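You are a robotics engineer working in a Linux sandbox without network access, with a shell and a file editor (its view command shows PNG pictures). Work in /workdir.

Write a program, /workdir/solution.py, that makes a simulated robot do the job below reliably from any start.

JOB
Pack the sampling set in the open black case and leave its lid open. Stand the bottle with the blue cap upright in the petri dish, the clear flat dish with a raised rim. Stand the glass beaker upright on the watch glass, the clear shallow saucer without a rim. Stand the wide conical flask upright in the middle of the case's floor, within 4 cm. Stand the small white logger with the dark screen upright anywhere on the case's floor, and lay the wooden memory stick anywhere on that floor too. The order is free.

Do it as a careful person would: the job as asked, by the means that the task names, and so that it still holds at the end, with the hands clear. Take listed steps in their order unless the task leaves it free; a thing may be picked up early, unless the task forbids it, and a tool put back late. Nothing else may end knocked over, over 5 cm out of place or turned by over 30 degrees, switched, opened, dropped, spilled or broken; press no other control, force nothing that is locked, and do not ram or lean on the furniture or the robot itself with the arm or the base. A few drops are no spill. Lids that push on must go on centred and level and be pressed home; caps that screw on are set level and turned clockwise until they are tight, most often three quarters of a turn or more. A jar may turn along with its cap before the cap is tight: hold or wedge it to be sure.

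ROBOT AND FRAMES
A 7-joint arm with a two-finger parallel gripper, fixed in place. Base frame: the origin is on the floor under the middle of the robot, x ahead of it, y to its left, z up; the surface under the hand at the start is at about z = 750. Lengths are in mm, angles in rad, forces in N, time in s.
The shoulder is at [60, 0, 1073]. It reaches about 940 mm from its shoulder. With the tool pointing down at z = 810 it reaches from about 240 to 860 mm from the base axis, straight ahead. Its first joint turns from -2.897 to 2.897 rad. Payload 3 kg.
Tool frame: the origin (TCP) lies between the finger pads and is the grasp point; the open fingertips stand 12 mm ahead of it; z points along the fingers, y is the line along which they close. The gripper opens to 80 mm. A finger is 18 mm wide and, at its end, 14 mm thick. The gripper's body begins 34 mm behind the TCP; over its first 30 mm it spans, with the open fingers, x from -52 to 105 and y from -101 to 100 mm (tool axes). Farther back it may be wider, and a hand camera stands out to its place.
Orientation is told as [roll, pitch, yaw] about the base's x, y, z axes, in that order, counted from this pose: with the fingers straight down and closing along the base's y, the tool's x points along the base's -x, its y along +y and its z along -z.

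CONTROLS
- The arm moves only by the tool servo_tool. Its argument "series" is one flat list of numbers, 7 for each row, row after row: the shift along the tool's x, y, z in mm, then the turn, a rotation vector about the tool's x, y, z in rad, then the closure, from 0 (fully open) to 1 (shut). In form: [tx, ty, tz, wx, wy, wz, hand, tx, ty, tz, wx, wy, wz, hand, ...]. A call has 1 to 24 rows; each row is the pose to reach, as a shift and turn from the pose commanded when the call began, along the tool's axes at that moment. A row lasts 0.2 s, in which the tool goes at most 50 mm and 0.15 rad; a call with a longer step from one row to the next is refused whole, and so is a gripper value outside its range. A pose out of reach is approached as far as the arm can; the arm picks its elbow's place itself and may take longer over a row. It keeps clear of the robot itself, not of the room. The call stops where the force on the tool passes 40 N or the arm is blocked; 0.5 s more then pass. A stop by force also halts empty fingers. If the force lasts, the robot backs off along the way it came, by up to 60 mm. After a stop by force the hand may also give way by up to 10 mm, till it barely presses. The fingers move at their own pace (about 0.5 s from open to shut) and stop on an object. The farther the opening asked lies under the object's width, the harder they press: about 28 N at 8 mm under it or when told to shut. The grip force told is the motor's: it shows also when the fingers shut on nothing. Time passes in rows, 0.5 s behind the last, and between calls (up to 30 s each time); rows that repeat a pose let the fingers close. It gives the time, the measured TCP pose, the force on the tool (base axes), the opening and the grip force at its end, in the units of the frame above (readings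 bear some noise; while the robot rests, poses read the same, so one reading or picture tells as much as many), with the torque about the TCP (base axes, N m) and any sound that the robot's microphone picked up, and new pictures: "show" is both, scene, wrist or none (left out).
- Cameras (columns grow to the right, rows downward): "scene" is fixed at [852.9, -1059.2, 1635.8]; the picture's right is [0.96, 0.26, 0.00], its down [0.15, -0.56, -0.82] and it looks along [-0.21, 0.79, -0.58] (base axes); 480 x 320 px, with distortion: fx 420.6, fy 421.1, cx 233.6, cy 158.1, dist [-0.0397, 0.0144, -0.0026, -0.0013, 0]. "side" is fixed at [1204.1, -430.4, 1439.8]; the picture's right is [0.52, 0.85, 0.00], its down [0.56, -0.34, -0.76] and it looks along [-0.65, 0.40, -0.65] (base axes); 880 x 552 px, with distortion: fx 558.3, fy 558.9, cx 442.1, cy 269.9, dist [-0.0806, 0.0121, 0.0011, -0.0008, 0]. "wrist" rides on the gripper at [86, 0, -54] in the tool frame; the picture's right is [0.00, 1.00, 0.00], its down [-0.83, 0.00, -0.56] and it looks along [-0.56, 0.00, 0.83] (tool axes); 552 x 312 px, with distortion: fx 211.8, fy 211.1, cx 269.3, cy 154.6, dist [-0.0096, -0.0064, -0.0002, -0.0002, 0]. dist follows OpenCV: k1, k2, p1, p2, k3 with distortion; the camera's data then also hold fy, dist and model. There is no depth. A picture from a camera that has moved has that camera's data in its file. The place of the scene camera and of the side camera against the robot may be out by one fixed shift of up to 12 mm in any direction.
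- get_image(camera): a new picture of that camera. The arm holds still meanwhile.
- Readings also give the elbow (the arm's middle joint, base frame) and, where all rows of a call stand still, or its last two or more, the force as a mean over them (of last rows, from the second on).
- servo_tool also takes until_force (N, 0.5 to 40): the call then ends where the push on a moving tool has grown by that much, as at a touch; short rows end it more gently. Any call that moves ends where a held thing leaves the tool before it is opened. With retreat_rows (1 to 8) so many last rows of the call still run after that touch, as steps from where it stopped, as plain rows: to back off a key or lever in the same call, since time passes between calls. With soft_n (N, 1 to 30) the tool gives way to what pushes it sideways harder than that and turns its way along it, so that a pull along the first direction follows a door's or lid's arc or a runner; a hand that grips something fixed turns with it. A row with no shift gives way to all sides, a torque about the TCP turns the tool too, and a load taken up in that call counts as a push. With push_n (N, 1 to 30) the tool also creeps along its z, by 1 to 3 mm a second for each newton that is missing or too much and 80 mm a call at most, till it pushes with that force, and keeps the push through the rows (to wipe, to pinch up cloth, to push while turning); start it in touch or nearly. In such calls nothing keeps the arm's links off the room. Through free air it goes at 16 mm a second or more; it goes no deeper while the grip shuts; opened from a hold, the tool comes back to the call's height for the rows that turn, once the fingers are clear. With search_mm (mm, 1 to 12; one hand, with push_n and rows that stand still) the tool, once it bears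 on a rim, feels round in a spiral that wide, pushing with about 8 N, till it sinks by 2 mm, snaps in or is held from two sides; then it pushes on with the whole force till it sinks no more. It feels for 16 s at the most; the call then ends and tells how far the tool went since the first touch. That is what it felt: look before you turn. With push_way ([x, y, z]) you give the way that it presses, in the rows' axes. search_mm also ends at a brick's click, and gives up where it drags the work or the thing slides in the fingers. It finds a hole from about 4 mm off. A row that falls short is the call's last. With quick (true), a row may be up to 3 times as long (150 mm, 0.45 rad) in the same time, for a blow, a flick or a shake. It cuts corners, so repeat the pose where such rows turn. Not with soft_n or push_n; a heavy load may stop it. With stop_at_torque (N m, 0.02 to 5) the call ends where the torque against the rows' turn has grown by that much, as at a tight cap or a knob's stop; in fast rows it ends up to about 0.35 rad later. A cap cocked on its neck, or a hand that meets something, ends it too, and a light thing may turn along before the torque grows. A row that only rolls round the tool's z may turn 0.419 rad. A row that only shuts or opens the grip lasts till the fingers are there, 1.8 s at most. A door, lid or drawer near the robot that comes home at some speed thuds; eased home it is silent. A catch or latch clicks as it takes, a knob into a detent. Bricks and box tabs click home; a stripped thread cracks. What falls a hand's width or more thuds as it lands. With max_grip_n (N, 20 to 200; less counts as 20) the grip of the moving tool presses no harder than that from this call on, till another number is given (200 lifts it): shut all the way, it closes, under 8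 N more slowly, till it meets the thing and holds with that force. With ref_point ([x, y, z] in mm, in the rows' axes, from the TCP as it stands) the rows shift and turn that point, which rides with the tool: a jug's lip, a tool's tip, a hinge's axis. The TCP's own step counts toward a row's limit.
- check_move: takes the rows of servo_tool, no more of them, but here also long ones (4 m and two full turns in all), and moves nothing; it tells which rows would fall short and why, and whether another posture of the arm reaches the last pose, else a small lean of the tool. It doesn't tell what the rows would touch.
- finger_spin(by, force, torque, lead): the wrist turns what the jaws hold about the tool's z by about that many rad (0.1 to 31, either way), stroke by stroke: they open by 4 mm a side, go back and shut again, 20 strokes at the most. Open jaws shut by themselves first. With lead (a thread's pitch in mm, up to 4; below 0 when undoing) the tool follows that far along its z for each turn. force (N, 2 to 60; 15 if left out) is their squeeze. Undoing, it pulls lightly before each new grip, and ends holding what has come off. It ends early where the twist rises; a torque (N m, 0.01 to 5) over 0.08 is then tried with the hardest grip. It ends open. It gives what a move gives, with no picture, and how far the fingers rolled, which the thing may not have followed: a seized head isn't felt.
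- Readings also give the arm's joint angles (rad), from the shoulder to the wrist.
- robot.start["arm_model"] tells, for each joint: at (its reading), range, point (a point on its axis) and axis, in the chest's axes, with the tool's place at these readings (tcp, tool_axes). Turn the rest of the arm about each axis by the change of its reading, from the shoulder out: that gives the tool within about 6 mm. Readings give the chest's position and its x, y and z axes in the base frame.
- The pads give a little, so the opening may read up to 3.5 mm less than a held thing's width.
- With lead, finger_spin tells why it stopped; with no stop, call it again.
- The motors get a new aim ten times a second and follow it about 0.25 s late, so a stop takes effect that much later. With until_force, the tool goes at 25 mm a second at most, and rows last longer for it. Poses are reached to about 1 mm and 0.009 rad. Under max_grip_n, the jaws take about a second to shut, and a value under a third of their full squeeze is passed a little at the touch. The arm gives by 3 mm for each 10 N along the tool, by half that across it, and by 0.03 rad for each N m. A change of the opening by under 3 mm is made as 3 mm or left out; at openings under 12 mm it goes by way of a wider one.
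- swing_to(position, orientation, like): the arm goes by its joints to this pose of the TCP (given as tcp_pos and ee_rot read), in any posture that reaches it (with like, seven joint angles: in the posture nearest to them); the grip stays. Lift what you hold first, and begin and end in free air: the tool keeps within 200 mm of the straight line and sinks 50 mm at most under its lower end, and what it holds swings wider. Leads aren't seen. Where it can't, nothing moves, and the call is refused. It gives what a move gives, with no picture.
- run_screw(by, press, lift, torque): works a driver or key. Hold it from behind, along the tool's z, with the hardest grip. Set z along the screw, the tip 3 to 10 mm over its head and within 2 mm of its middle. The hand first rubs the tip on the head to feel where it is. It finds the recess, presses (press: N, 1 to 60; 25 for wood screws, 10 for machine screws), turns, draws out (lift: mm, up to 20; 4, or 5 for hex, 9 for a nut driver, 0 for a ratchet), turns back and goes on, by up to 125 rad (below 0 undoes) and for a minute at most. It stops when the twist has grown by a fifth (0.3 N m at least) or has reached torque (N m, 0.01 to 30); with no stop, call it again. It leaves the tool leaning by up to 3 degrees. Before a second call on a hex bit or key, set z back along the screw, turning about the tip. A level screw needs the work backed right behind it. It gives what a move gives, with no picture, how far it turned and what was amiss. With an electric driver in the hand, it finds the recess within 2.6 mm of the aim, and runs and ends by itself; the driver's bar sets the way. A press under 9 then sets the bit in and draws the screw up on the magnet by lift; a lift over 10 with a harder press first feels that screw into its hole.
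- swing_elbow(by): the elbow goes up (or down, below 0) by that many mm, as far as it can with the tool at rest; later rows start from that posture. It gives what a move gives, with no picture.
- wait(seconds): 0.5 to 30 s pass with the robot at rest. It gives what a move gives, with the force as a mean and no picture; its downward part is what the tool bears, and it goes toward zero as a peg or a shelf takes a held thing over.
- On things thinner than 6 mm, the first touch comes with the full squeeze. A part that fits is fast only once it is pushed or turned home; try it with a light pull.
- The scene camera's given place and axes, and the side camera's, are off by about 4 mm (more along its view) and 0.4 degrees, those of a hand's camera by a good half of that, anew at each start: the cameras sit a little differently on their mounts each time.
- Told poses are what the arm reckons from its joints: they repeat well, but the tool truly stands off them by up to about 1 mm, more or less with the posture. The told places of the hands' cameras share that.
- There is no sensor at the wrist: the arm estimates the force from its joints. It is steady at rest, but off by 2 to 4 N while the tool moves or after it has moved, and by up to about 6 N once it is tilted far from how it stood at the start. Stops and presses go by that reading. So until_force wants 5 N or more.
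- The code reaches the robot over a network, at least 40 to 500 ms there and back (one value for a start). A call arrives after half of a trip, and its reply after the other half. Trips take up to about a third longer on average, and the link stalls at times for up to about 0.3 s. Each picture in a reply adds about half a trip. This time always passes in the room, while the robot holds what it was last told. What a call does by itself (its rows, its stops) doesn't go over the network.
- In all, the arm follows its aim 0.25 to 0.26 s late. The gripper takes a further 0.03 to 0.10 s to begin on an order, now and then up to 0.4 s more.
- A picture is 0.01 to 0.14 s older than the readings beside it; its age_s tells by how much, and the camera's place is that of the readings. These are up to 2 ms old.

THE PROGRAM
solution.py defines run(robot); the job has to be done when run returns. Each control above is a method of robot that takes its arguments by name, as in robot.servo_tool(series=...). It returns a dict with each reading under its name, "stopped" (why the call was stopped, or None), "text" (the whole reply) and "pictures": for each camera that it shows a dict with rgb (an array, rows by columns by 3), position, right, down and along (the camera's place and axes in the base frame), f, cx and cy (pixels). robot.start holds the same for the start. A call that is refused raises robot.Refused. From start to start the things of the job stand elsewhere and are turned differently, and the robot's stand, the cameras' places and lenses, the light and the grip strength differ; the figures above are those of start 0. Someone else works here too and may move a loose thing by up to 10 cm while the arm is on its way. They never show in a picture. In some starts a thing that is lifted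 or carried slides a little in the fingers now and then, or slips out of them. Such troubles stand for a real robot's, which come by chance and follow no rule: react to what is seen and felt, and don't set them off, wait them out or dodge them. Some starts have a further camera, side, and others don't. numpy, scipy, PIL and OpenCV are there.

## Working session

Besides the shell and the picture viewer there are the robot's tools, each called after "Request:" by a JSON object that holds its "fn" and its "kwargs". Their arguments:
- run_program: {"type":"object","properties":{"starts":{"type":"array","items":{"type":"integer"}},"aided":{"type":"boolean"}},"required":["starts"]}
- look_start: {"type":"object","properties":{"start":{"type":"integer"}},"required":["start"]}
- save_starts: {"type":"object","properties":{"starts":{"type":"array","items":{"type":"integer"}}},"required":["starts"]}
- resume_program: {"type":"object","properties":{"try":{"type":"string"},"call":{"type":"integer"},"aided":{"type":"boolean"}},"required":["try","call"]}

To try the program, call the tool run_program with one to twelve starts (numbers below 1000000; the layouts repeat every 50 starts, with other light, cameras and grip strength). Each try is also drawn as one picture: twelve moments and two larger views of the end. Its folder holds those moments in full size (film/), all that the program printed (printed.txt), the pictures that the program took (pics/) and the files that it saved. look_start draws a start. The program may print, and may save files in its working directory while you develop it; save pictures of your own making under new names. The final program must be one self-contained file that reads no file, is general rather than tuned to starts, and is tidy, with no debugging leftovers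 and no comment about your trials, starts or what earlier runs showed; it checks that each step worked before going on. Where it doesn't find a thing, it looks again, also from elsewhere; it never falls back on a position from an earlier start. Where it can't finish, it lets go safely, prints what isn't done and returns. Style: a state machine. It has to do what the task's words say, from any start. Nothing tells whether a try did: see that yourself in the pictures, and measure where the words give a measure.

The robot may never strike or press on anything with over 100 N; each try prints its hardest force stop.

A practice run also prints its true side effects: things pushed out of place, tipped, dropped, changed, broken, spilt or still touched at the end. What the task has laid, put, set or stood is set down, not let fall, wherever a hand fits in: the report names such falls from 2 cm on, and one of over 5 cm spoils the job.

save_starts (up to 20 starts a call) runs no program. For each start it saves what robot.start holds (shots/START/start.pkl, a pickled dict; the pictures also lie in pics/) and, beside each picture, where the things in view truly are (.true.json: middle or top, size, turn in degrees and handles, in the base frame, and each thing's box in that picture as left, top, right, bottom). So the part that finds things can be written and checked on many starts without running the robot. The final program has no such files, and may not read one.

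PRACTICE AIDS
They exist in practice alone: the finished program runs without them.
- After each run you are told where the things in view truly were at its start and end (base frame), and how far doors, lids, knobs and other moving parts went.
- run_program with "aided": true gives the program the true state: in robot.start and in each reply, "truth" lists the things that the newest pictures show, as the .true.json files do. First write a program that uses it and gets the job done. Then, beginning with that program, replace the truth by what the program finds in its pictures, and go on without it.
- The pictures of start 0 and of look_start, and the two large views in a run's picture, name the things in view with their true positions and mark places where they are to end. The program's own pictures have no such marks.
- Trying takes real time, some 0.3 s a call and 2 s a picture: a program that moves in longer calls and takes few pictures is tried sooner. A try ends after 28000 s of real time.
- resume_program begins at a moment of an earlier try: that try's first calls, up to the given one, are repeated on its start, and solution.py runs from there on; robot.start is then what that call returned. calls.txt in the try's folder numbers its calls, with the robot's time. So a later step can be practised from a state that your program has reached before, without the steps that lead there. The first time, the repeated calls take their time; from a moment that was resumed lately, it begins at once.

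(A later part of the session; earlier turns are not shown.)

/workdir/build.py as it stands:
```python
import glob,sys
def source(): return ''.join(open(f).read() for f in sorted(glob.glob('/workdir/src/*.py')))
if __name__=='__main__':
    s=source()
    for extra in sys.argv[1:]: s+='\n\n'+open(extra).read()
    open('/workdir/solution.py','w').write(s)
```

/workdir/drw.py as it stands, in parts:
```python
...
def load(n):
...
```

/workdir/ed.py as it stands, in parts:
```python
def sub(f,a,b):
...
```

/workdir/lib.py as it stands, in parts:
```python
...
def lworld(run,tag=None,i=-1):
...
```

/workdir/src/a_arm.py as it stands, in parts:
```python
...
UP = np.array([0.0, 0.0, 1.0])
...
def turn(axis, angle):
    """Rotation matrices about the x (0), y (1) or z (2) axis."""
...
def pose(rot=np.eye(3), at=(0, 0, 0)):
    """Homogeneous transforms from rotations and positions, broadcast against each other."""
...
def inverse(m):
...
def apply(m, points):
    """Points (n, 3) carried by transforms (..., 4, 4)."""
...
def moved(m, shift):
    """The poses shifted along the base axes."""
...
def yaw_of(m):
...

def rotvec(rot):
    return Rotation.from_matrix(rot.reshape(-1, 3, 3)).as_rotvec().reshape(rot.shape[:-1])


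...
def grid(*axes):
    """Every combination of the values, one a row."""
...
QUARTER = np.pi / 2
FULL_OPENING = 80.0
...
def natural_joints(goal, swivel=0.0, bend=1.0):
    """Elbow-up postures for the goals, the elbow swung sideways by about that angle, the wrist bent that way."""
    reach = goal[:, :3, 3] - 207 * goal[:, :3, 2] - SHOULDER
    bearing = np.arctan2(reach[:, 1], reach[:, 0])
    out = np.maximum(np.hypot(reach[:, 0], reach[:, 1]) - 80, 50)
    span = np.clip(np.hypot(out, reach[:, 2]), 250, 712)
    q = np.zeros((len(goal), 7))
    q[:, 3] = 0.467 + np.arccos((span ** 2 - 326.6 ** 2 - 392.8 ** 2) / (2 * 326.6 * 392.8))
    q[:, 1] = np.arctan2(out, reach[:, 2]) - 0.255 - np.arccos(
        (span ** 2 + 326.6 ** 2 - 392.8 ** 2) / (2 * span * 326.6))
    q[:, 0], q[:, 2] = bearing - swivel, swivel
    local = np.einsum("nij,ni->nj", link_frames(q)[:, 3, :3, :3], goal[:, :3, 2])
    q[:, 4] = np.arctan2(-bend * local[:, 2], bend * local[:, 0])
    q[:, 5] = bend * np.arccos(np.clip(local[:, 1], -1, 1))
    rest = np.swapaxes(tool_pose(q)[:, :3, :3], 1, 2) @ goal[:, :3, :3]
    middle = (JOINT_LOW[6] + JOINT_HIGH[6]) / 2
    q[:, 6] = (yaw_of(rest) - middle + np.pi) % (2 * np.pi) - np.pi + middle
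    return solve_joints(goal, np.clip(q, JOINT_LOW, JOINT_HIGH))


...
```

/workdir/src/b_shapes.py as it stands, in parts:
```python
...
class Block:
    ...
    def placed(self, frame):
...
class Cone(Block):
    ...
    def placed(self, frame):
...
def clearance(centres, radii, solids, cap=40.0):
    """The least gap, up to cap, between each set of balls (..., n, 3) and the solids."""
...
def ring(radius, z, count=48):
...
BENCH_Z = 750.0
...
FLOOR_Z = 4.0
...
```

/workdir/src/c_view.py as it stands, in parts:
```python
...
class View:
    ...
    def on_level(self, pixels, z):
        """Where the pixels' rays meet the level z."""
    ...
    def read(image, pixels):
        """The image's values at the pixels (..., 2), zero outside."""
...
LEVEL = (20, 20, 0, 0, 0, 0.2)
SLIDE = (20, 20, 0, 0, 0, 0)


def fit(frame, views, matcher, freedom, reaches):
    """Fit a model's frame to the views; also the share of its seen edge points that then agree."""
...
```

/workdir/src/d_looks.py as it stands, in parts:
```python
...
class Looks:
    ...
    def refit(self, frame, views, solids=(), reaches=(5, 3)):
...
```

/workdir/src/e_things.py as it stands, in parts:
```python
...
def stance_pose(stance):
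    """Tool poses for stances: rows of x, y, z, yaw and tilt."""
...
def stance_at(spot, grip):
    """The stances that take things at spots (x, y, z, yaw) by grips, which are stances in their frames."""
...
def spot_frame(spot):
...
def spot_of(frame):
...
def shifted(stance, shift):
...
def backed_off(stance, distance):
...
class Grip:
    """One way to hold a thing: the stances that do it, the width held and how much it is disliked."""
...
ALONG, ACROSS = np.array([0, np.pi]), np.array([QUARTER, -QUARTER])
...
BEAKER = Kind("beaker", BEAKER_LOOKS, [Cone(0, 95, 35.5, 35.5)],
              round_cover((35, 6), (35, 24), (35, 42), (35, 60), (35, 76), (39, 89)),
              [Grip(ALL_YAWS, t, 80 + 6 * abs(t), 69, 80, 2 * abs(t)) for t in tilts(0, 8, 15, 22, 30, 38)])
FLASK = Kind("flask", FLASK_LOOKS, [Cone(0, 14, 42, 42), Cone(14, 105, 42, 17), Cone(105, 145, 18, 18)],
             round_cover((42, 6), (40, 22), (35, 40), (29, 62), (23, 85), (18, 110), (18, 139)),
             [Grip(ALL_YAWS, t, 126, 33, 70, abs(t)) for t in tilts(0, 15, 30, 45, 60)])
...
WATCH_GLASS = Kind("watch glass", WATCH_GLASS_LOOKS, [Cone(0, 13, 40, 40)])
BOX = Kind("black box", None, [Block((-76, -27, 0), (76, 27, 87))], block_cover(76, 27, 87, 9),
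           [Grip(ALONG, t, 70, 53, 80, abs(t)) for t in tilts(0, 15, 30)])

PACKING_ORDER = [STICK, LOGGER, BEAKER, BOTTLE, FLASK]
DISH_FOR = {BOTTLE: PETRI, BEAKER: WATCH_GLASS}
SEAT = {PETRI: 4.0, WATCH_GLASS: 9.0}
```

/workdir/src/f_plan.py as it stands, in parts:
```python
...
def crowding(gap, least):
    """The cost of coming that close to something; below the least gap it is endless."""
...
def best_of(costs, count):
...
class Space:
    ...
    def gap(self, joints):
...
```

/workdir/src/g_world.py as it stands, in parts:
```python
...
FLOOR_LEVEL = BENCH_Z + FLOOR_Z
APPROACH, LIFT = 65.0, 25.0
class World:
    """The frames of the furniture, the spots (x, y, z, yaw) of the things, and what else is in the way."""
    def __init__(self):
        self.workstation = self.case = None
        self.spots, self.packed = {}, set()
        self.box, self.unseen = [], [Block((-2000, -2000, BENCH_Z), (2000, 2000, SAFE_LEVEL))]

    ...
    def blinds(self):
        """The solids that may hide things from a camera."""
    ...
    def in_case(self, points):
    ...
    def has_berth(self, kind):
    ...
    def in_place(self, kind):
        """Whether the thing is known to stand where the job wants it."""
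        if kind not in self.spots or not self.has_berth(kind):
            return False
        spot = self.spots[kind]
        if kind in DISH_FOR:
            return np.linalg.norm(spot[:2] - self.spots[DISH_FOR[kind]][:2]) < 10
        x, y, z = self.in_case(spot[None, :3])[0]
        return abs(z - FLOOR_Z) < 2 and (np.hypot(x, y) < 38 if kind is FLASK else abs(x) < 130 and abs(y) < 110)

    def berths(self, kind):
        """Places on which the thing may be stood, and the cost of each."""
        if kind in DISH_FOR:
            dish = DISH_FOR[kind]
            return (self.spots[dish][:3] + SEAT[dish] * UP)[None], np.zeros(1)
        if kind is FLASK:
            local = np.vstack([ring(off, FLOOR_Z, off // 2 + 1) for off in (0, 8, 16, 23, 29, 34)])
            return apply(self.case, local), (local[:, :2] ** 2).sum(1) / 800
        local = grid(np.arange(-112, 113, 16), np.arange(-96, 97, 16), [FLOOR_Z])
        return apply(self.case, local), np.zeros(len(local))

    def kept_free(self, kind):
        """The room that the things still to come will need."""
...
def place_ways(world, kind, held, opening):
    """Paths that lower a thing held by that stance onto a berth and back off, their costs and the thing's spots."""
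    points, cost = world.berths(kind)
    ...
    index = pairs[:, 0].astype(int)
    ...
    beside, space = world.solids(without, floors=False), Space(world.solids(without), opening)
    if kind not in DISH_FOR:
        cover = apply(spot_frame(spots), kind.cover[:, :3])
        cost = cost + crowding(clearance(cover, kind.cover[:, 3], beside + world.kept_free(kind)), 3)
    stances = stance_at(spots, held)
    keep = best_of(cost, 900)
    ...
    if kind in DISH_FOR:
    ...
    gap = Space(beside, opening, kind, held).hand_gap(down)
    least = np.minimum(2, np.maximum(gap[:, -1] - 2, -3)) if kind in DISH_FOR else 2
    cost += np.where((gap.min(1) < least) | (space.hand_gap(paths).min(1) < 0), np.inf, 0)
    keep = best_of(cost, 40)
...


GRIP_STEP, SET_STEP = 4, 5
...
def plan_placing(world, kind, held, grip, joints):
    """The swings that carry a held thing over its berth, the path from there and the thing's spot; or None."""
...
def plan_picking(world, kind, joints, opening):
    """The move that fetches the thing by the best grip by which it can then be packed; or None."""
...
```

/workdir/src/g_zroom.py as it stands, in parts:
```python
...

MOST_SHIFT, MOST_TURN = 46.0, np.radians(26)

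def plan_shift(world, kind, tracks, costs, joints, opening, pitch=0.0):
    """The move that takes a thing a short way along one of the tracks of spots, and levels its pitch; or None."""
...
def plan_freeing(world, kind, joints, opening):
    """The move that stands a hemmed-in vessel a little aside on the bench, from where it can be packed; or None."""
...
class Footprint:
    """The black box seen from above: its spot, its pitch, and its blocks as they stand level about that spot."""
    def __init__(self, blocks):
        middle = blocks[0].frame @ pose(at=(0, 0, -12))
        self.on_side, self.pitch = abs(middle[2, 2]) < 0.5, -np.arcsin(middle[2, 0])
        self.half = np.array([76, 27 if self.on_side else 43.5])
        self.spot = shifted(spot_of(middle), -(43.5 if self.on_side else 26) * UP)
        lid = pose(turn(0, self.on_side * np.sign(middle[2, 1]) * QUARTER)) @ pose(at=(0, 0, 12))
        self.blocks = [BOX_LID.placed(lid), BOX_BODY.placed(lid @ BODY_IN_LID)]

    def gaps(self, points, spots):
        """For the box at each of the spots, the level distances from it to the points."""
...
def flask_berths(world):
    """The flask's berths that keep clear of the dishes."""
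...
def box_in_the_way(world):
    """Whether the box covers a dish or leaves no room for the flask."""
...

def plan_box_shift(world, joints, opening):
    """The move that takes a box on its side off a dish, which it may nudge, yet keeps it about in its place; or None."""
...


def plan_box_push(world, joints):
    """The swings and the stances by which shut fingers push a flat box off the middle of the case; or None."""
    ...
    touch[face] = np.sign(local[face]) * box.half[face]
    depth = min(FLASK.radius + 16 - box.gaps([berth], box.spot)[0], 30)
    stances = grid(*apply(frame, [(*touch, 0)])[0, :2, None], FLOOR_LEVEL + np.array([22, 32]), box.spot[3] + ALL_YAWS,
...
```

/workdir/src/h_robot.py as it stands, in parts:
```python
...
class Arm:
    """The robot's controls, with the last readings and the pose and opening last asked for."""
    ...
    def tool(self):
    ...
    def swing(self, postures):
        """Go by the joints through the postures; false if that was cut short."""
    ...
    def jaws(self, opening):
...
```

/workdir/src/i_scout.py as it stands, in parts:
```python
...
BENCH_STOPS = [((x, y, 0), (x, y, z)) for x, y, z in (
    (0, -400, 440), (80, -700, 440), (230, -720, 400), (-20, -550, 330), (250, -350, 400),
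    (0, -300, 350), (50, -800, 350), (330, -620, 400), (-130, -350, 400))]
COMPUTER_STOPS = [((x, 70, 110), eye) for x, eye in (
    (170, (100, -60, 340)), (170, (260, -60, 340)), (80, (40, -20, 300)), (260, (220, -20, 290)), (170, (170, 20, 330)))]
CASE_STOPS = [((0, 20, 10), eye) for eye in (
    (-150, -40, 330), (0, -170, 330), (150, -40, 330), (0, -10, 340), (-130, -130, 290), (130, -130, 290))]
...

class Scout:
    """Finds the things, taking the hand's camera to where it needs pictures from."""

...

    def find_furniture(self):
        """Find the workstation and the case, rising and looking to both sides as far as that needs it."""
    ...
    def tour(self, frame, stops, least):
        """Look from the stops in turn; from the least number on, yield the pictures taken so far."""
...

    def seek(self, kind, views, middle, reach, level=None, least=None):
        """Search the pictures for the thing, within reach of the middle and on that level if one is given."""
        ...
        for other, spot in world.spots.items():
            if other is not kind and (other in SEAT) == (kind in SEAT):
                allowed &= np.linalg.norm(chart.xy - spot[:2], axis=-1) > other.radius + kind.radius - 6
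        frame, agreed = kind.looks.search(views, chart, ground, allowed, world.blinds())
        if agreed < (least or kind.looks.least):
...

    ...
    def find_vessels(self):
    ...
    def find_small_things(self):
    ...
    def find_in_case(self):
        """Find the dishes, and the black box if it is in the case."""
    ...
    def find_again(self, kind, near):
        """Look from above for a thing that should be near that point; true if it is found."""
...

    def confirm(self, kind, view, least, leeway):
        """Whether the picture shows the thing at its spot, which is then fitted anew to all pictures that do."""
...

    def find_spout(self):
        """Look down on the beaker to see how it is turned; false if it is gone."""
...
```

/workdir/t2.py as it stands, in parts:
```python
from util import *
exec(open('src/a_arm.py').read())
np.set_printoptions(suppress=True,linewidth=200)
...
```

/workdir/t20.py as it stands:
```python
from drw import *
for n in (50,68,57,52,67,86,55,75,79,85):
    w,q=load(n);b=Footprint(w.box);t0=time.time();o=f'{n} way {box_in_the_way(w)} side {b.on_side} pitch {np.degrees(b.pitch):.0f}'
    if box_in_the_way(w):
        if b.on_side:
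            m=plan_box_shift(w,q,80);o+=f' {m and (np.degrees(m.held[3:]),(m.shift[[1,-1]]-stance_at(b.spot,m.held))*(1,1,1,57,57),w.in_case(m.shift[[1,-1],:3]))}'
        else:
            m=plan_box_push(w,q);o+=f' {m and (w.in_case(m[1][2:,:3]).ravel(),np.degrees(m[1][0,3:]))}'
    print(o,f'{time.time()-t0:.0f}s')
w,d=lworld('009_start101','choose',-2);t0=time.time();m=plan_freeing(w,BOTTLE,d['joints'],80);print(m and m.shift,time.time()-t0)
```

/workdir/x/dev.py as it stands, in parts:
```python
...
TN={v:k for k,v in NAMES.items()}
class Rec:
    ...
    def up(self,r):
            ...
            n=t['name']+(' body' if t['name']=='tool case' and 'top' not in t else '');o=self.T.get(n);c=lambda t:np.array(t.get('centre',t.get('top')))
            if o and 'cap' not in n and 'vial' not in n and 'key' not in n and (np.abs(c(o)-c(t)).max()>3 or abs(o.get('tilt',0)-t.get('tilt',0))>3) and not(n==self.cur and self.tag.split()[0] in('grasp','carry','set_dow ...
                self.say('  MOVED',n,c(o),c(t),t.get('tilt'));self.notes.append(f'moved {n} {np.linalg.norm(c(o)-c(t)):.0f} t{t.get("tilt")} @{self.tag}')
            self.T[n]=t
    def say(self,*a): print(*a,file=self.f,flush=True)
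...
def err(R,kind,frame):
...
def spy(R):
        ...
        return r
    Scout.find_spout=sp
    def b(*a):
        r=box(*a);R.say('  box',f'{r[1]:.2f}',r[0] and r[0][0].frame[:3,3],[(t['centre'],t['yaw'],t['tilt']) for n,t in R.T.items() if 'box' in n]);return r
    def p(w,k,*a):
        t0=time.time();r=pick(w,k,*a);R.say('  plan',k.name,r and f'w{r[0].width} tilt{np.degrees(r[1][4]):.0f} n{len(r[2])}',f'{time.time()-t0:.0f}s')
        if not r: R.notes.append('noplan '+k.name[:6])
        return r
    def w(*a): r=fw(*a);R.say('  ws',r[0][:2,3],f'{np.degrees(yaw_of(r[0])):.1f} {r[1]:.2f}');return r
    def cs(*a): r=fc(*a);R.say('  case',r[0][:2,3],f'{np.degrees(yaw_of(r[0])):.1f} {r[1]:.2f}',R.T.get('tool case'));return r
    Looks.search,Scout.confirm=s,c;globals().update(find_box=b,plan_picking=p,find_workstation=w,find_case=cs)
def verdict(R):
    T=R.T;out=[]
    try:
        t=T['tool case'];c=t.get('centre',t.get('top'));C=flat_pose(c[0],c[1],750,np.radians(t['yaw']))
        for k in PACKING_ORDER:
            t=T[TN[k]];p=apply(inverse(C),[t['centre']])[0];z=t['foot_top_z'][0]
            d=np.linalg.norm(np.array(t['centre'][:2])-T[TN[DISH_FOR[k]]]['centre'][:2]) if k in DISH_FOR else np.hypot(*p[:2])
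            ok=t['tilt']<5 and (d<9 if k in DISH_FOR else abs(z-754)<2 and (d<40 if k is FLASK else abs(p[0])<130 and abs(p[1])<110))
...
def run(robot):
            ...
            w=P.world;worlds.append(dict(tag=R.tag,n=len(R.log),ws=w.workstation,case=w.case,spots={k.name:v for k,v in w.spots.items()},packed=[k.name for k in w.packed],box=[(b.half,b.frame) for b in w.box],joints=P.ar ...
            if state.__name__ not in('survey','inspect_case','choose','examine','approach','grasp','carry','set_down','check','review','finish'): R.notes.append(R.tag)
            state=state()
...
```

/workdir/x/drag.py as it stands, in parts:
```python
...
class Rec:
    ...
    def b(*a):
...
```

```bash
cd /workdir && cat ed.py && python - <<'E'
from ed import sub
# ---- making room
s=open('src/g_zroom.py').read()
i=s.index('def plan_box_shift');j=s.index('def plan_box_push')
s=s[:i]+'''def plan_box_shift(world, home, joints, opening):
    """The move that takes a box on its side off a dish, which it may nudge, yet keeps it near its home; or None."""
    box, (x, y, _) = Footprint(world.box), world.in_case([home[:3]])[0]
    yaws = yaw_of(world.case) + np.radians(np.arange(-360, 360, 3.75))
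    spots = grid(x + np.arange(-70, 71, 1.5), y + np.arange(-70, 71, 1.5), [FLOOR_Z], yaws[np.abs(yaws - home[3]) < MOST_TURN])
    spots[:, :3] = apply(world.case, spots[:, :3])
    corners = apply(inverse(world.case) @ spot_frame(spots), grid(*[(-h, h) for h in box.half], [0]))
    walls = ((139, 119) - np.abs(corners[..., :2])).min((1, 2))
    spots, walls, middles = spots[walls > 1.5], walls[walls > 1.5], [block.frame[:3, 3] for block in box.blocks]
    way = np.linalg.norm(apply(spot_frame(spots), middles) - apply(spot_frame(home), middles), axis=-1).max(1)
    dishes, radii = np.array([world.spots[dish][:3] for dish in SEAT]), np.array([dish.radius for dish in SEAT])
    x, y, z = world.in_case(dishes).T
    cornered = np.column_stack([np.sign(x) * np.minimum(np.abs(x) + 8, 138 - radii), np.minimum(y + 8, 75), z])
    spare = np.minimum((box.gaps(apply(world.case, cornered), spots) - radii).min(1) + 2,
                       box.gaps(flask_berths(world), spots).max(1) - FLASK.radius - 3)
    cost = way / 10 + 4 * np.abs(spots[:, 3] - home[3]) - 1.6 * np.sqrt(spare.clip(0, 9))
    keep = best_of(np.where((way < MOST_SHIFT) & (spare > 0), cost, np.inf), 4)
    clear = spots[((box.gaps(dishes, spots) - radii).min(1) > 4) & (walls > 7)]
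    if not len(keep) or not len(clear):
        return None
    landings = clear[np.linalg.norm((spots[keep, None] - clear) * (1, 1, 1, 100), axis=-1).argmin(1)]
    tracks = np.stack([shifted(landings, LIFT * UP), shifted(landings, 4 * UP), shifted(spots[keep], 4 * UP), spots[keep]], 1)
    tracks[..., 3] -= np.pi * np.round((home[3] - box.spot[3]) / np.pi)
    return plan_shift(world, BOX, tracks, cost[keep], joints, opening, box.pitch)


'''+s[j:]
open('src/g_zroom.py','w').write(s)
sub('src/g_zroom.py','def plan_box_push(world, joints):','def plan_box_push(world, home, joints):')
sub('src/g_zroom.py','box.gaps([berth], box.spot)[0], 30)','box.gaps([berth], box.spot)[0], 26, 38 - np.linalg.norm(box.spot[:3] - home[:3]))')
# a footprint's turn is told so that the lid of a box on its side lies towards its +y
sub('src/g_zroom.py','''        self.on_side, self.pitch = abs(middle[2, 2]) < 0.5, -np.arcsin(middle[2, 0])
''','''        if middle[2, 1] > 0.5:
            middle = middle @ pose(turn(2, np.pi))
        self.on_side, self.pitch = abs(middle[2, 2]) < 0.5, -np.arcsin(middle[2, 0])
''')
sub('src/g_zroom.py','pose(turn(0, self.on_side * np.sign(middle[2, 1]) * QUARTER))','pose(turn(0, -QUARTER * self.on_side))')
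sub('src/g_zroom.py','tracks[..., 3] -= np.pi * np.round((home[3] - box.spot[3]) / np.pi)','tracks[..., 3] -= 2 * np.pi * np.round((home[3] - box.spot[3]) / (2 * np.pi))')
sub('src/g_zroom.py','np.arange(-360, 360, 3.75)','np.arange(-450, 450, 3.75)')
s=open('t20.py').read().replace('plan_box_shift(w,q','plan_box_shift(w,b.spot,q').replace('plan_box_push(w,q','plan_box_push(w,b.spot,q').replace("for n in (50,68,57,52,67,86,55,75,79,85):\n    w,q=load(n);","for n in (50,68,57,52,67,86,'118','126','150','143'):\n    w,q=load(n) if type(n)==int else (lambda w,d:(w,d['joints']))(*lworld('010_start'+n,{'118':'choose','143':'push'}.get(n,'approach'),0));")
open('t20.py','w').write(s[:s.index("w,d=lworld('009")])
E
python t20.py
```

```text
def sub(f,a,b):
    f='/workdir/'+f;s=open(f).read();assert s.count(a)==1,(f,s.count(a),a[:80]);open(f,'w').write(s.replace(a,b))
50 way True side True pitch 3 (array([180.,   0.]), array([[-36.69,  15.27,  -0.36,  25.6 ,   3.19],
       [-30.25,  11.14,  -4.36,  25.6 ,   3.19]]), array([[ 45.8 , -10.36,  78.  ],
       [ 53.3 ,  -8.86,  74.  ]])) 1s
68 way True side True pitch 3 (array([180.,   0.]), array([[-54.48, -30.46,   1.73,  23.3 ,   3.28],
       [  4.2 , -39.93,  -2.27,   4.65,   3.28]]), array([[ 51.33, -30.71,  78.  ],
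       [109.83, -41.21,  74.  ]])) 0s
57 way True side True pitch 13 None 0s
52 way True side False pitch -0 (array([ 9.69, 33.95, 36.  ,  7.  ,  1.28, 36.  ]), array([154.29, -24.  ])) 0s
67 way True side False pitch -0 (array([ 9.72, 36.09, 36.  , 10.78,  4.02, 36.  ]), array([137.89, -24.  ])) 0s
86 way True side False pitch -0 (array([18.16, 41.91, 36.  , 14.15,  2.11, 36.  ]), array([ 98.24, -24.  ])) 0s
118 way True side True pitch 3 (array([180.,   0.]), array([[-52.84, -27.79,   1.19,  23.91,   3.43],
       [  2.89, -36.94,  -2.81,   5.26,   3.43]]), array([[ 53.83, -30.55,  78.  ],
       [109.33, -41.05,  74.  ]])) 0s
126 way True side True pitch 5 None 0s
150 way True side True pitch 3 (array([180.,   0.]), array([[-35.79,  18.27,   0.76,  25.79,   3.4 ],
       [-28.29,  15.26,  -3.24,  25.79,   3.4 ]]), array([[44.02, -6.79, 78.  ],
       [51.52, -3.79, 74.  ]])) 1s
143 way True side False pitch -16 (array([-25.72, -21.8 ,  36.  ,   8.1 , -21.64,  36.  ]), array([267.9,  24. ])) 0s
```

```bash
cd /workdir && python - <<'E'
from ed import sub
sub('src/g_zroom.py','''    yaws = yaw_of(world.case) + np.radians(np.arange(-450, 450, 3.75))
''','''    yaws = box.spot[3] + wrapped(yaw_of(world.case) + np.radians(np.arange(0, 360, 2.5)) - box.spot[3])
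''')
sub('src/g_zroom.py','yaws[np.abs(yaws - home[3]) < MOST_TURN])','yaws[np.abs(wrapped(yaws - home[3])) < MOST_TURN])')
sub('src/g_zroom.py','4 * np.abs(spots[:, 3] - home[3])','4 * np.abs(wrapped(spots[:, 3] - home[3]))')
sub('src/g_zroom.py','    tracks[..., 3] -= 2 * np.pi * np.round((home[3] - box.spot[3]) / (2 * np.pi))\n','')
sub('src/a_arm.py','''def rotvec(rot):''','''def wrapped(angle):
    return (angle + np.pi) % (2 * np.pi) - np.pi


def rotvec(rot):''')
sub('src/a_arm.py','(yaw_of(rest) - middle + np.pi) % (2 * np.pi) - np.pi + middle','wrapped(yaw_of(rest) - middle) + middle')
E
cat > t23.py <<'E'
from drw import *
import inspect
src=open('src/g_zroom.py').read();i=src.index('def plan_box_shift');j=src.index('def plan_box_push')
exec(src[i:j].replace("    if not len(keep)","    print(len(keep),len(clear),way[keep],spare[keep],world.in_case(spots[keep,:3]),np.degrees(spots[keep,3]-home[3]),'minway',way[spare>0].min())\n    if not len(keep)").replace("    tracks =","    print(world.in_case(landings[:,:3]))\n    tracks ="))
for r,t in (('010_start126','approach'),('010_start118','choose'),('010_start150','approach')):
    w,d=lworld(r,t,0);print(r,w.in_case([w.spots[BOX][:3]]),w.in_case([w.spots[WATCH_GLASS][:3]]));m=plan_box_shift(w,Footprint(w.box).spot,d['joints'],80);print(m and m.held)
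E
python t23.py
```

```text
010_start126 [[96.22 20.11 12.24]] [[90.66 65.96  4.  ]]
4 1618 [45.88 45.53 45.44 45.98] [0.95 0.56 0.43 0.3 ] [[53.22  7.11  4.  ]
 [54.72  4.11  4.  ]
 [53.22  8.61  4.  ]
 [51.72 13.11  4.  ]] [24.09 24.09 24.09 24.09] minway 44.984341149517796
[[39.72  1.11  4.  ]
 [39.72  1.11  4.  ]
 [39.72  1.11  4.  ]
 [36.72  8.61  4.  ]]
[-0.    0.   70.    3.14  0.  ]
010_start118 [[107.33  -4.05   6.81]] [[95.01 66.22  4.  ]]
4 635 [37.43 37.39 37.4  37.47] [2.36 2.04 1.78 1.56] [[109.33 -41.05   4.  ]
 [107.83 -41.05   4.  ]
 [106.33 -41.05   4.  ]
 [104.83 -41.05   4.  ]] [5.29 5.29 5.29 5.29] minway 35.286761810013914
[[ 55.33 -30.55   4.  ]
 [ 55.33 -30.55   4.  ]
 [ 55.33 -30.55   4.  ]
 [ 55.33 -30.55   4.  ]]
[-0.    0.   70.    3.14  0.  ]
010_start150 [[82.52  4.71  7.24]] [[89.89 66.78  4.  ]]
4 6099 [32.47 32.9  32.13 32.76] [8.91 9.01 8.67 8.78] [[ 51.52  -3.79   4.  ]
 [ 54.52 -11.29   4.  ]
 [ 53.02  -6.79   4.  ]
 [ 53.02  -8.29   4.  ]] [25.92 25.92 25.92 25.92] minway 23.538755316984684
[[ 44.02  -6.79   4.  ]
 [ 47.02 -12.79   4.  ]
 [ 45.52  -9.79   4.  ]
 [ 47.02 -12.79   4.  ]]
[-0.    0.   70.    3.14  0.  ]
```

```bash
cd /workdir && for s in 126 150; do grep "MOVED.*\(box\|glass\)\|^  box" runs/010_start$s/log.txt | cut -c1-150; grep -A8 "^shift" runs/010_start$s/log.txt | grep servo | cut -c1-120; done
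```

```text
  box 0.78 [ 681.3 -381.8  805.6] [([665.0, -370.0, 803.0], -124.0, 84), ([681.0, -381.0, 805.0], -127.0, 90)]
  MOVED small black box [ 665. -370.  803.] [ 671. -374.  803.] 90
  MOVED watch glass [ 692. -331.  760.] [ 692. -331.  759.] 0
  MOVED small black box [ 671. -374.  803.] [ 670. -374.  828.] 90
  MOVED black box lid [ 680. -381.  804.] [ 680. -380.  829.] 90
  MOVED watch glass [ 692. -331.  759.] [ 700. -331.  759.] 0
  MOVED small black box [ 670. -374.  828.] [ 626. -369.  799.] 90
  MOVED black box lid [ 680. -380.  829.] [ 638. -371.  800.] 90
  MOVED small black box [ 626. -369.  797.] [ 622. -368.  796.] 83
  box 0.78 [ 638.2 -371.2  798.7] [([622.0, -368.0, 796.0], -101.0, 84), ([638.0, -371.0, 798.0], -101.0, 90)]
    25 servo 58 [628.2, -366.8, 827.7] [-0.9, 0.9, -2.0] 47.2 30.8  
    26 servo 60 [628.2, -367.1, 825.4] [-0.7, 0.4, -0.5] 47.2 30.9 stopped in row 6: the force on the tool changed by as
    27 servo 61 [628.0, -367.3, 825.7] [-0.9, 0.3, -0.9] 79.9 0.1  
    28 servo 63 [628.6, -360.6, 890.0] [-0.8, -0.7, -1.1] 79.9 0.1  
  box 0.81 [ 753.2 -322.9  802.2] [([745.0, -314.0, 801.0], -137.0, 83), ([752.0, -323.0, 804.0], -137.0, 83)]
  MOVED watch glass [ 793. -274.  760.] [ 794. -273.  759.] 0
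  MOVED small black box [ 746. -315.  801.] [ 745. -314.  825.] 86
  MOVED black box lid [ 753. -323.  803.] [ 752. -323.  827.] 86
  MOVED watch glass [ 794. -273.  759.] [ 799. -275.  759.] 0
  MOVED small black box [ 745. -314.  825.] [ 715. -304.  802.] 86
  MOVED black box lid [ 752. -323.  827.] [ 725. -309.  803.] 85
  MOVED small black box [ 715. -304.  802.] [ 715. -304.  796.] 86
  MOVED black box lid [ 725. -309.  803.] [ 725. -309.  798.] 86
  MOVED black box lid [ 725. -309.  798.] [ 728. -310.  798.] 90
  box 0.79 [ 728.1 -310.   796.2] [([713.0, -304.0, 796.0], -111.0, 84), ([728.0, -310.0, 798.0], -111.0, 89)]
    37 servo 79 [715.0, -302.0, 828.1] [-2.5, 0.5, -0.1] 48.2 28.3  
    38 servo 81 [715.1, -302.4, 823.1] [-0.7, 0.3, 1.1] 48.2 28.1 stopped in row 10: the force on the tool changed by as
    39 servo 82 [715.1, -302.4, 823.0] [-0.4, 0.1, 0.7] 79.9 0.0  
```

```bash
cd /workdir && python - <<'E'
from ed import sub
sub('src/g_zroom.py','MOST_SHIFT, MOST_TURN = 46.0','MOST_SHIFT, MOST_TURN = 47.0')
sub('src/g_zroom.py','''- radii).min(1) + 2,
                       box.gaps(flask_berths(world), spots).max(1) - FLASK.radius - 3)''','''- radii).min(1) + 4,
                       box.gaps(flask_berths(world), spots).max(1) - FLASK.radius - 1)''')
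sub('src/g_zroom.py','- 1.6 * np.sqrt(spare.clip(0, 9))','- 1.6 * np.sqrt(spare.clip(0, 11))')
sub('src/e_things.py','Grip(ALONG, t, 70, 53, 80','Grip(ALONG, t, 70, 50, 80')

# ---- berths and placing
sub('src/g_world.py','''            dish = DISH_FOR[kind]
            return (self.spots[dish][:3] + SEAT[dish] * UP)[None], np.zeros(1)
''','''            local = np.vstack([ring(off, SEAT[DISH_FOR[kind]], 2 * off + 1) for off in (0, 3, 6)])
            return self.spots[DISH_FOR[kind]][:3] + local, (local[:, :2] ** 2).sum(1) / 6
''')
sub('src/g_world.py','''        if kind in DISH_FOR:
            local = np.vstack([ring(off, SEAT''','''        if kind in self.returning:
            return self.spots[kind][None, :3], np.zeros(1)
        if kind in DISH_FOR:
            local = np.vstack([ring(off, SEAT''')
sub('src/g_world.py','self.spots, self.packed = {}, set()','self.spots, self.packed, self.returning = {}, set(), set()')
sub('src/g_world.py','''    if kind not in DISH_FOR:
        cover = apply(spot_frame(spots), kind.cover[:, :3])
        cost = cost + crowding(clearance(cover, kind.cover[:, 3], beside + world.kept_free(kind)), 3)
''','''    others, leeway = (beside, 5) if kind in DISH_FOR else (beside + world.kept_free(kind), 0)
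    cost = cost + crowding(clearance(apply(spot_frame(spots), kind.cover[:, :3]), kind.cover[:, 3], others) + leeway, 1)
''')
sub('src/g_world.py','''    least = np.minimum(2, np.maximum(gap[:, -1] - 2, -3)) if kind in DISH_FOR else 2
    cost += np.where((gap.min(1) < least) |''','''    cost += np.where((gap.min(1) < np.minimum(2, gap[:, -1] - 1)) |''')
E
cat > src/j_job.py <<'E'


# ---------------------------------------------------------------- the job

MOST_SETBACKS = 6


class Packer:
    """The job as a state machine: each state is a method that returns the next one, or None at the end."""

    def __init__(self, robot):
        self.arm, self.world = Arm(robot), World()
        self.scout = Scout(self.arm, self.world)
        self.setbacks, self.unreviewed = Counter(), set()
        self.kind = self.move = self.path = self.berth = self.box_home = None

    def run(self):
        state = self.survey
        while state:
            state = state()

    def survey(self):
        """Find the furniture and the things to pack."""
        if not self.scout.find_furniture():
            return self.finish
        self.scout.find_vessels()
        self.scout.find_small_things()
        self.world.unseen = []
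        return self.inspect_case

    def inspect_case(self):
        """Find the dishes, and see whether the black box leaves room for the vessels."""
        self.arm.jaws(FULL_OPENING)
        self.scout.find_in_case()
        if not box_in_the_way(self.world) or self.setbacks[BOX] >= 2:
            return self.choose
        if not self.setbacks[BOX]:
            self.box_home = self.world.spots[BOX].copy()
        self.kind = BOX
        self.setbacks[BOX] += 1
        if not Footprint(self.world.box).on_side:
            return self.push_box
        self.move = plan_box_shift(self.world, self.box_home, self.arm.joints, self.arm.opening)
        return self.approach if self.move else self.choose

    def push_box(self):
        """Push the flat box a little off the middle with shut fingers."""
        arm, plan = self.arm, plan_box_push(self.world, self.box_home, self.arm.joints)
        if not plan:
            return self.choose
        swings, (above, _, before, pushed) = plan
        arm.jaws(0)
        if arm.swing(swings):
            if arm.slide((before, 6), until_force=8):
                arm.slide((pushed, 3), until_force=7)
            arm.slide((before, 10), (above, 12))
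        return self.inspect_case

    def choose(self):
        """Take up the first thing that is still to be packed and can be."""
        world, hand = self.world, (self.arm.joints, self.arm.opening)
        world.returning.clear()
        for self.kind in PACKING_ORDER:
            kind = self.kind
            if kind in world.packed or self.setbacks[kind] > MOST_SETBACKS:
                continue
            if kind not in world.spots:
                return self.search
            if not world.has_berth(kind):
                continue
            if kind is BEAKER and not self.scout.spout_known:
                return self.examine
            self.move = plan_picking(world, kind, *hand) or plan_freeing(world, kind, *hand)
            if self.move:
                return self.approach
        return self.review

    def search(self):
        """Look all over for a thing that hasn't been found."""
        self.setbacks[self.kind] += 1 if self.scout.find_anywhere(self.kind) else MOST_SETBACKS + 1
        if self.world.in_place(self.kind):
            self.world.packed.add(self.kind)
        return self.choose

    def examine(self):
        """Find the beaker's spout, since the open fingers only fit beside it."""
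        return self.choose if self.scout.find_spout() else self.relocate

    def approach(self):
        """Bring the open hand before the thing, seeing on the way that it is still there."""
        arm, kind = self.arm, self.kind
        arm.jaws(max(arm.asked, self.move.grip.opening))
        demands = (0.2, 5) if self.setbacks[kind] else (0.3, 4)
        if not arm.swing(self.move.swings) or (kind is not BOX and not self.scout.confirm(kind, arm.view(), *demands)):
            return self.relocate
        arm.jaws(self.move.grip.opening)
        stance = stance_at(self.world.spots[kind], self.move.held)
        if arm.slide((backed_off(stance, 32), 5), until_force=8) and (kind is BOX or self.scout.shows(kind, arm.view(), 0.15, 6)):
            return self.grasp
        arm.slide((backed_off(stance, APPROACH), 12))
        return self.relocate

    def relocate(self):
        """Look for a thing that may not be where it was thought to be."""
        world, kind = self.world, self.kind
        if kind is BOX:
            return self.inspect_case
        self.setbacks[kind] += 1
        if not self.scout.find_again(kind, world.spots[kind]):
            del world.spots[kind]
        elif world.in_place(kind):
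            world.packed.add(kind)
        return self.choose

    def grasp(self):
        """Close the hand on the thing and lift it."""
        arm, stance = self.arm, stance_at(self.world.spots[self.kind], self.move.held)
        arm.slide((stance, 5), until_force=7)
        if np.linalg.norm(arm.tool[:3, 3] - stance[:3]) < 3:
            arm.jaws(0)
            if self.holding() and arm.slide((shifted(stance, LIFT * UP), 8)) and self.holding():
                return self.try_hold
        return self.release

    def try_hold(self):
        """See how the lifted thing sits in the hand; if it has slid far, stand it down to take it anew."""
        if self.kind is not BOX and self.note_slide(self.arm.view()) > 8 and self.setbacks[self.kind] < MOST_SETBACKS - 2:
            self.touch_down(stance_at(self.world.spots[self.kind], self.move.held))
            return self.release
        return self.carry if self.move.shift is None else self.shift

    def shift(self):
        """Take the thing a short way and stand it down again."""
        *track, low = self.move.shift
        self.arm.slide(*[(stance, 5) for stance in track], until_force=10)
        self.touch_down(low)
        return self.release

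    def release(self):
        """Let go of a thing that isn't packed yet."""
        if self.holding():
            self.world.spots[self.kind][:2] = self.held_frame()[:2, 3]
        self.let_go()
        return self.relocate

    def carry(self):
        """Swing the thing over its berth."""
        plan = plan_placing(self.world, self.kind, self.move.held, self.move.grip, self.arm.joints)
        if not plan:
            return self.turn_back
        swings, self.path, self.berth = plan
        arrived = self.arm.swing(swings)
        if not self.holding():
            return self.recover
        return self.aim if arrived else self.retry

    def aim(self):
        """See that the thing hasn't slid in the hand and that its dish is still below."""
        view, dish = self.arm.view(), DISH_FOR.get(self.kind)
        slid = self.note_slide(view)
        gone = dish and self.scout.finds_elsewhere(dish, [view], placed(self.kind.solids, self.held_frame()))
        return self.retry if slid or gone else self.set_down

    def set_down(self):
        """Lower the thing till it touches, and let go if that is on its berth."""
        arm, low = self.arm, self.path[SET_STEP]
        arm.slide(*[(stance, 5) for stance in self.path[1:4]], until_force=7)
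        self.touch_down(low)
        if not self.holding():
            return self.recover
        if arm.tool[2, 3] > low[2] + 5 and not self.world.returning:
            self.note_slide(arm.view())
            if self.held_frame()[2, 3] > self.berth[2] + 5:
                arm.slide((self.path[0], 8))
                return self.retry
        self.world.spots[self.kind] = np.append(self.held_frame()[:2, 3], self.berth[2:])
        self.scout.evidence[self.kind] = []
        self.let_go()
        self.unreviewed = {*PACKING_ORDER, *SEAT}
        return self.check

    def retry(self):
        """Go for the berth again with what is known now, unless that has failed too often."""
        self.setbacks[self.kind] += 1
        return self.turn_back if self.setbacks[self.kind] > MOST_SETBACKS + 3 * len(self.world.returning) else self.carry

    def turn_back(self):
        """Take a thing that can't be packed back to where it stood, or else stand it straight down."""
        if not self.world.returning:
            self.world.returning.add(self.kind)
            self.setbacks[self.kind] += 2
            return self.carry
        self.arm.slide((moved(self.arm.aim, (BENCH_Z - 40 - self.held_frame()[2, 3]) * UP), 4), until_force=7)
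        return self.release

    def check(self):
        """See that the thing stands where it should."""
        if self.scout.confirm(self.kind, self.arm.view(), 0.25, 6) and self.world.in_place(self.kind):
            self.world.packed.add(self.kind)
            return self.choose
        return self.relocate

    def recover(self):
        """Look for a thing that has slipped out of the hand."""
        self.world.spots[self.kind] = np.array([*self.held_frame()[:2, 3], BENCH_Z, 0])
        self.arm.jaws(FULL_OPENING)
        return self.relocate

    def review(self):
        """Look the case over from above, and see to any packed thing that doesn't show in its place."""
        world, scout = self.world, self.scout
        doubtful, dishes = self.unreviewed & world.packed, self.unreviewed & set(SEAT) & set(world.spots)
        self.arm.jaws(FULL_OPENING)
        views = []
        for views in scout.tour(world.case, CASE_STOPS, 2) if doubtful else ():
            doubtful = {kind for kind in doubtful if not any(scout.confirm(kind, view, 0.3, 4) for view in views[::-1])}
            if not doubtful:
                break
        for dish in dishes if views else ():
            scout.finds_elsewhere(dish, views)
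        self.unreviewed = doubtful | {kind for kind in world.packed if not world.in_place(kind)}
        if not self.unreviewed:
            return self.finish
        self.kind = self.unreviewed.pop()
        world.packed.remove(self.kind)
        return self.relocate

    def finish(self):
        left = [kind.name for kind in PACKING_ORDER if kind not in self.world.packed]
        print("Not done: " + ", ".join(left) if left else "All five things are packed.")

    def holding(self):
        return self.arm.asked == 0 and abs(self.arm.opening - self.move.grip.width) < 6

    def held_frame(self):
        return self.arm.aim @ inverse(stance_pose(self.move.held))

    def note_slide(self, view):
        """How far the picture shows the held thing to have slid, which is allowed for from here on."""
        frame = self.held_frame()
        slide = slide_in_hand(self.kind, frame, self.arm.aim, view)
        self.move = self.move._replace(held=shifted(self.move.held, -slide @ frame[:3, :3]))
        return np.linalg.norm(slide)

    def touch_down(self, low):
        """Lower what is held till it meets its support, which should be at that stance."""
        above = shifted(low, min(5, self.arm.aim[2, 3] - low[2]) * UP)
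        self.arm.slide((above, 3), (shifted(low, -14 * UP), 1), until_force=5)

    def let_go(self):
        self.arm.jaws(self.move.grip.opening)
        self.arm.slide((backed_off(self.arm.stance, APPROACH), 12))


def run(robot):
    Packer(robot).run()
E
python - <<'E'
from ed import sub
sub('src/i_scout.py','''    def seek(self, kind, views, middle, reach, level=None, least=None):''','''    def seek(self, kind, views, middle, reach, level=None, least=None, blinds=()):''')
sub('src/i_scout.py','if other is not kind and (other in SEAT) == (kind in SEAT):','if other is not kind and ((other in SEAT) == (kind in SEAT) or other is FLASK):')
sub('src/i_scout.py','allowed, world.blinds())','allowed, [*world.blinds(), *blinds])')
s=open('src/i_scout.py').read()
i=s.index('    def confirm(');j=s.index('    def find_spout')
s=s[:i]+'''    def find_anywhere(self, kind):
        """Look for a thing on the bench, on the computer and in the case; true if it is found."""
        world = self.world
        for frame, stops, reach in ((world.case, CASE_STOPS, 260), (world.workstation, BENCH_STOPS, 300),
                                    (world.workstation, COMPUTER_STOPS, 300)):
            for views in self.tour(frame, stops, 2):
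                middle = np.mean([view.on_level(view.centre, BENCH_Z)[0] for view in views[-2:]], 0)
                if self.seek(kind, views[-3:], middle, reach, least=kind.looks.least + 0.05):
                    return self.find_again(kind, world.spots.pop(kind))
        return False

    def finds_elsewhere(self, dish, views, blinds=()):
        """Whether the pictures show the dish clearly better at another spot in the case, which is then noted."""
        world, before = self.world, self.world.spots[dish]
        agreed = dish.looks.refit(spot_frame(before), views, [*world.blinds(), *blinds])[1]
        self.seek(dish, views, world.case[:2, 3], 180, FLOOR_LEVEL, max(0.45, agreed + 0.15), blinds)
        return np.linalg.norm(world.spots[dish][:2] - before[:2]) > 3

    def shows(self, kind, view, least, leeway):
        """Whether the picture shows the thing at its spot."""
        known = spot_frame(self.world.spots[kind])
        frame, agreed = kind.looks.refit(known, [view], self.world.blinds())
        return agreed > least and np.linalg.norm(frame[:3, 3] - known[:3, 3]) < leeway

    def confirm(self, kind, view, least, leeway):
        """Whether the picture shows the thing at its spot, which is then fitted anew to all pictures that do."""
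        if not self.shows(kind, view, least, leeway):
            return False
        self.evidence[kind].append(view)
        frame = kind.looks.refit(spot_frame(self.world.spots[kind]), self.evidence[kind], self.world.blinds())[0]
        self.world.spots[kind] = spot_of(frame)
        return True

'''+s[j:]
s=s.replace('''class Scout:''','''def slide_in_hand(kind, frame, tool, view):
    """The way by which a held thing has slid from that frame; nothing unless the picture shows it clearly."""
    matcher, across = kind.looks.matcher(), tool[:3, 1]
    guesses = [moved(frame, aside * np.cross(across, UP) - down * UP) for aside, down in grid(range(-12, 13, 6), range(0, 37, 6))]
    fits = [fit(guess, [view], matcher, SHIFT, (9, 6, 3)) for guess in guesses]
    slides = np.array([found[:3, 3] - frame[:3, 3] for found, _ in fits])
    agreed = np.array([agreed for _, agreed in fits]) * (np.abs(slides @ across) < 6) * (slides[:, 2] < 5)
    far = np.linalg.norm(slides - np.outer(slides @ across, across), axis=1) > 6
    unmoved = np.max(agreed[~far], initial=fit(frame, [view], matcher, SHIFT, (4, 3))[1])
    best = np.argmax(agreed)
    return (slides[best] - slides[best] @ across * across) * (agreed[best] > max(unmoved + 0.1, 0.3))


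class Scout:''')
open('src/i_scout.py','w').write(s)
sub('src/c_view.py','SLIDE = (20, 20, 0, 0, 0, 0)','SLIDE = (20, 20, 0, 0, 0, 0)\nSHIFT = (20, 20, 20, 0, 0, 0)')
s=open('x/dev.py').read()
s=s.replace("self.tag.split()[0] in('grasp','carry','set_down','check')","self.tag.split()[0] in('grasp','carry','set_down','check','try_hold','aim','shift')")
s=s.replace("'approach','grasp','carry',","'approach','grasp','try_hold','aim','carry',")
s=s.replace("    Scout.find_spout=sp\n","""    Scout.find_spout=sp
    sh,sl,fe=Scout.shows,slide_in_hand,Scout.finds_elsewhere
    def shows(self,kind,view,least,leeway):
        ok=sh(self,kind,view,least,leeway)
        if least<0.2:
            known=spot_frame(self.world.spots[kind]);f,g=kind.looks.refit(known,[view],self.world.blinds());R.say('  shows',kind.name,ok,f'{g:.2f} shift {np.linalg.norm((f-known)[:3,3]):.1f}')
        return ok
    def slide(kind,frame,tool,view):
        r=sl(kind,frame,tool,view);t=R.T[TN[kind]];true=np.array([*t['centre'][:2],t['foot_top_z'][0]])-frame[:3,3];R.say('  slide',r,'true',true,t['tilt'])
        if r.any() or np.linalg.norm(true)>5: R.notes.append(f'slide@{R.tag} {r} true{true}')
        return r
    def elsewhere(self,dish,*a):
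        r=fe(self,dish,*a)
        if r: R.notes.append(f'elsewhere {dish.name} @{R.tag} {err(R,dish,spot_frame(self.world.spots[dish]))}')
        return r
    Scout.shows,Scout.finds_elsewhere=shows,elsewhere;globals().update(slide_in_hand=slide)
""")
s=s.replace("        if not r: R.notes.append('noplan '+k.name[:6])","        if not r and 'noplan '+k.name[:6] not in R.notes: R.notes.append('noplan '+k.name[:6])")
s=s.replace("if o and 'cap' not in n","if o and 'lot tag' not in n and 'cap' not in n").replace("self.notes.append(f'moved {n}","(self.tag[-3:]=='box' and 'box' in n) or self.notes.append(f'moved {n}")
open('x/dev.py','w').write(s)
E
python t23.py | grep -v "^ \["; python build.py x/dev.py
```

```text
010_start126 [[96.22 20.11 12.24]] [[90.66 65.96  4.  ]]
4 1618 [46.9  46.85 46.75 46.37] [3.97 3.84 3.59 3.46] [[53.22  4.11  4.  ]
[[39.72  1.11  4.  ]
[-0.    0.   70.    3.14  0.  ]
010_start118 [[107.33  -4.05   6.81]] [[95.01 66.22  4.  ]]
4 635 [37.43 37.39 37.4  35.77] [4.36 4.04 3.78 2.97] [[109.33 -41.05   4.  ]
[[ 55.33 -30.55   4.  ]
[-0.    0.   70.    3.14  0.  ]
010_start150 [[82.52  4.71  7.24]] [[89.89 66.78  4.  ]]
4 6099 [32.47 32.9  32.13 32.76] [10.91 11.01 10.67 10.78] [[ 51.52  -3.79   4.  ]
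[[ 44.02  -6.79   4.  ]
[-0.    0.   70.    3.14  0.  ]
```

```bash
cd /workdir && python - <<'E'
from ed import sub
sub('src/i_scout.py','''                if self.seek(kind, views[-3:], middle, reach, least=kind.looks.least + 0.05):
                    return self.find_again(kind, world.spots.pop(kind))
''','''                if self.seek(kind, views[-3:], middle, reach) and self.find_again(kind, world.spots.pop(kind)):
                    return True
''')
E
python build.py x/dev.py
```

```text
(no output)
```

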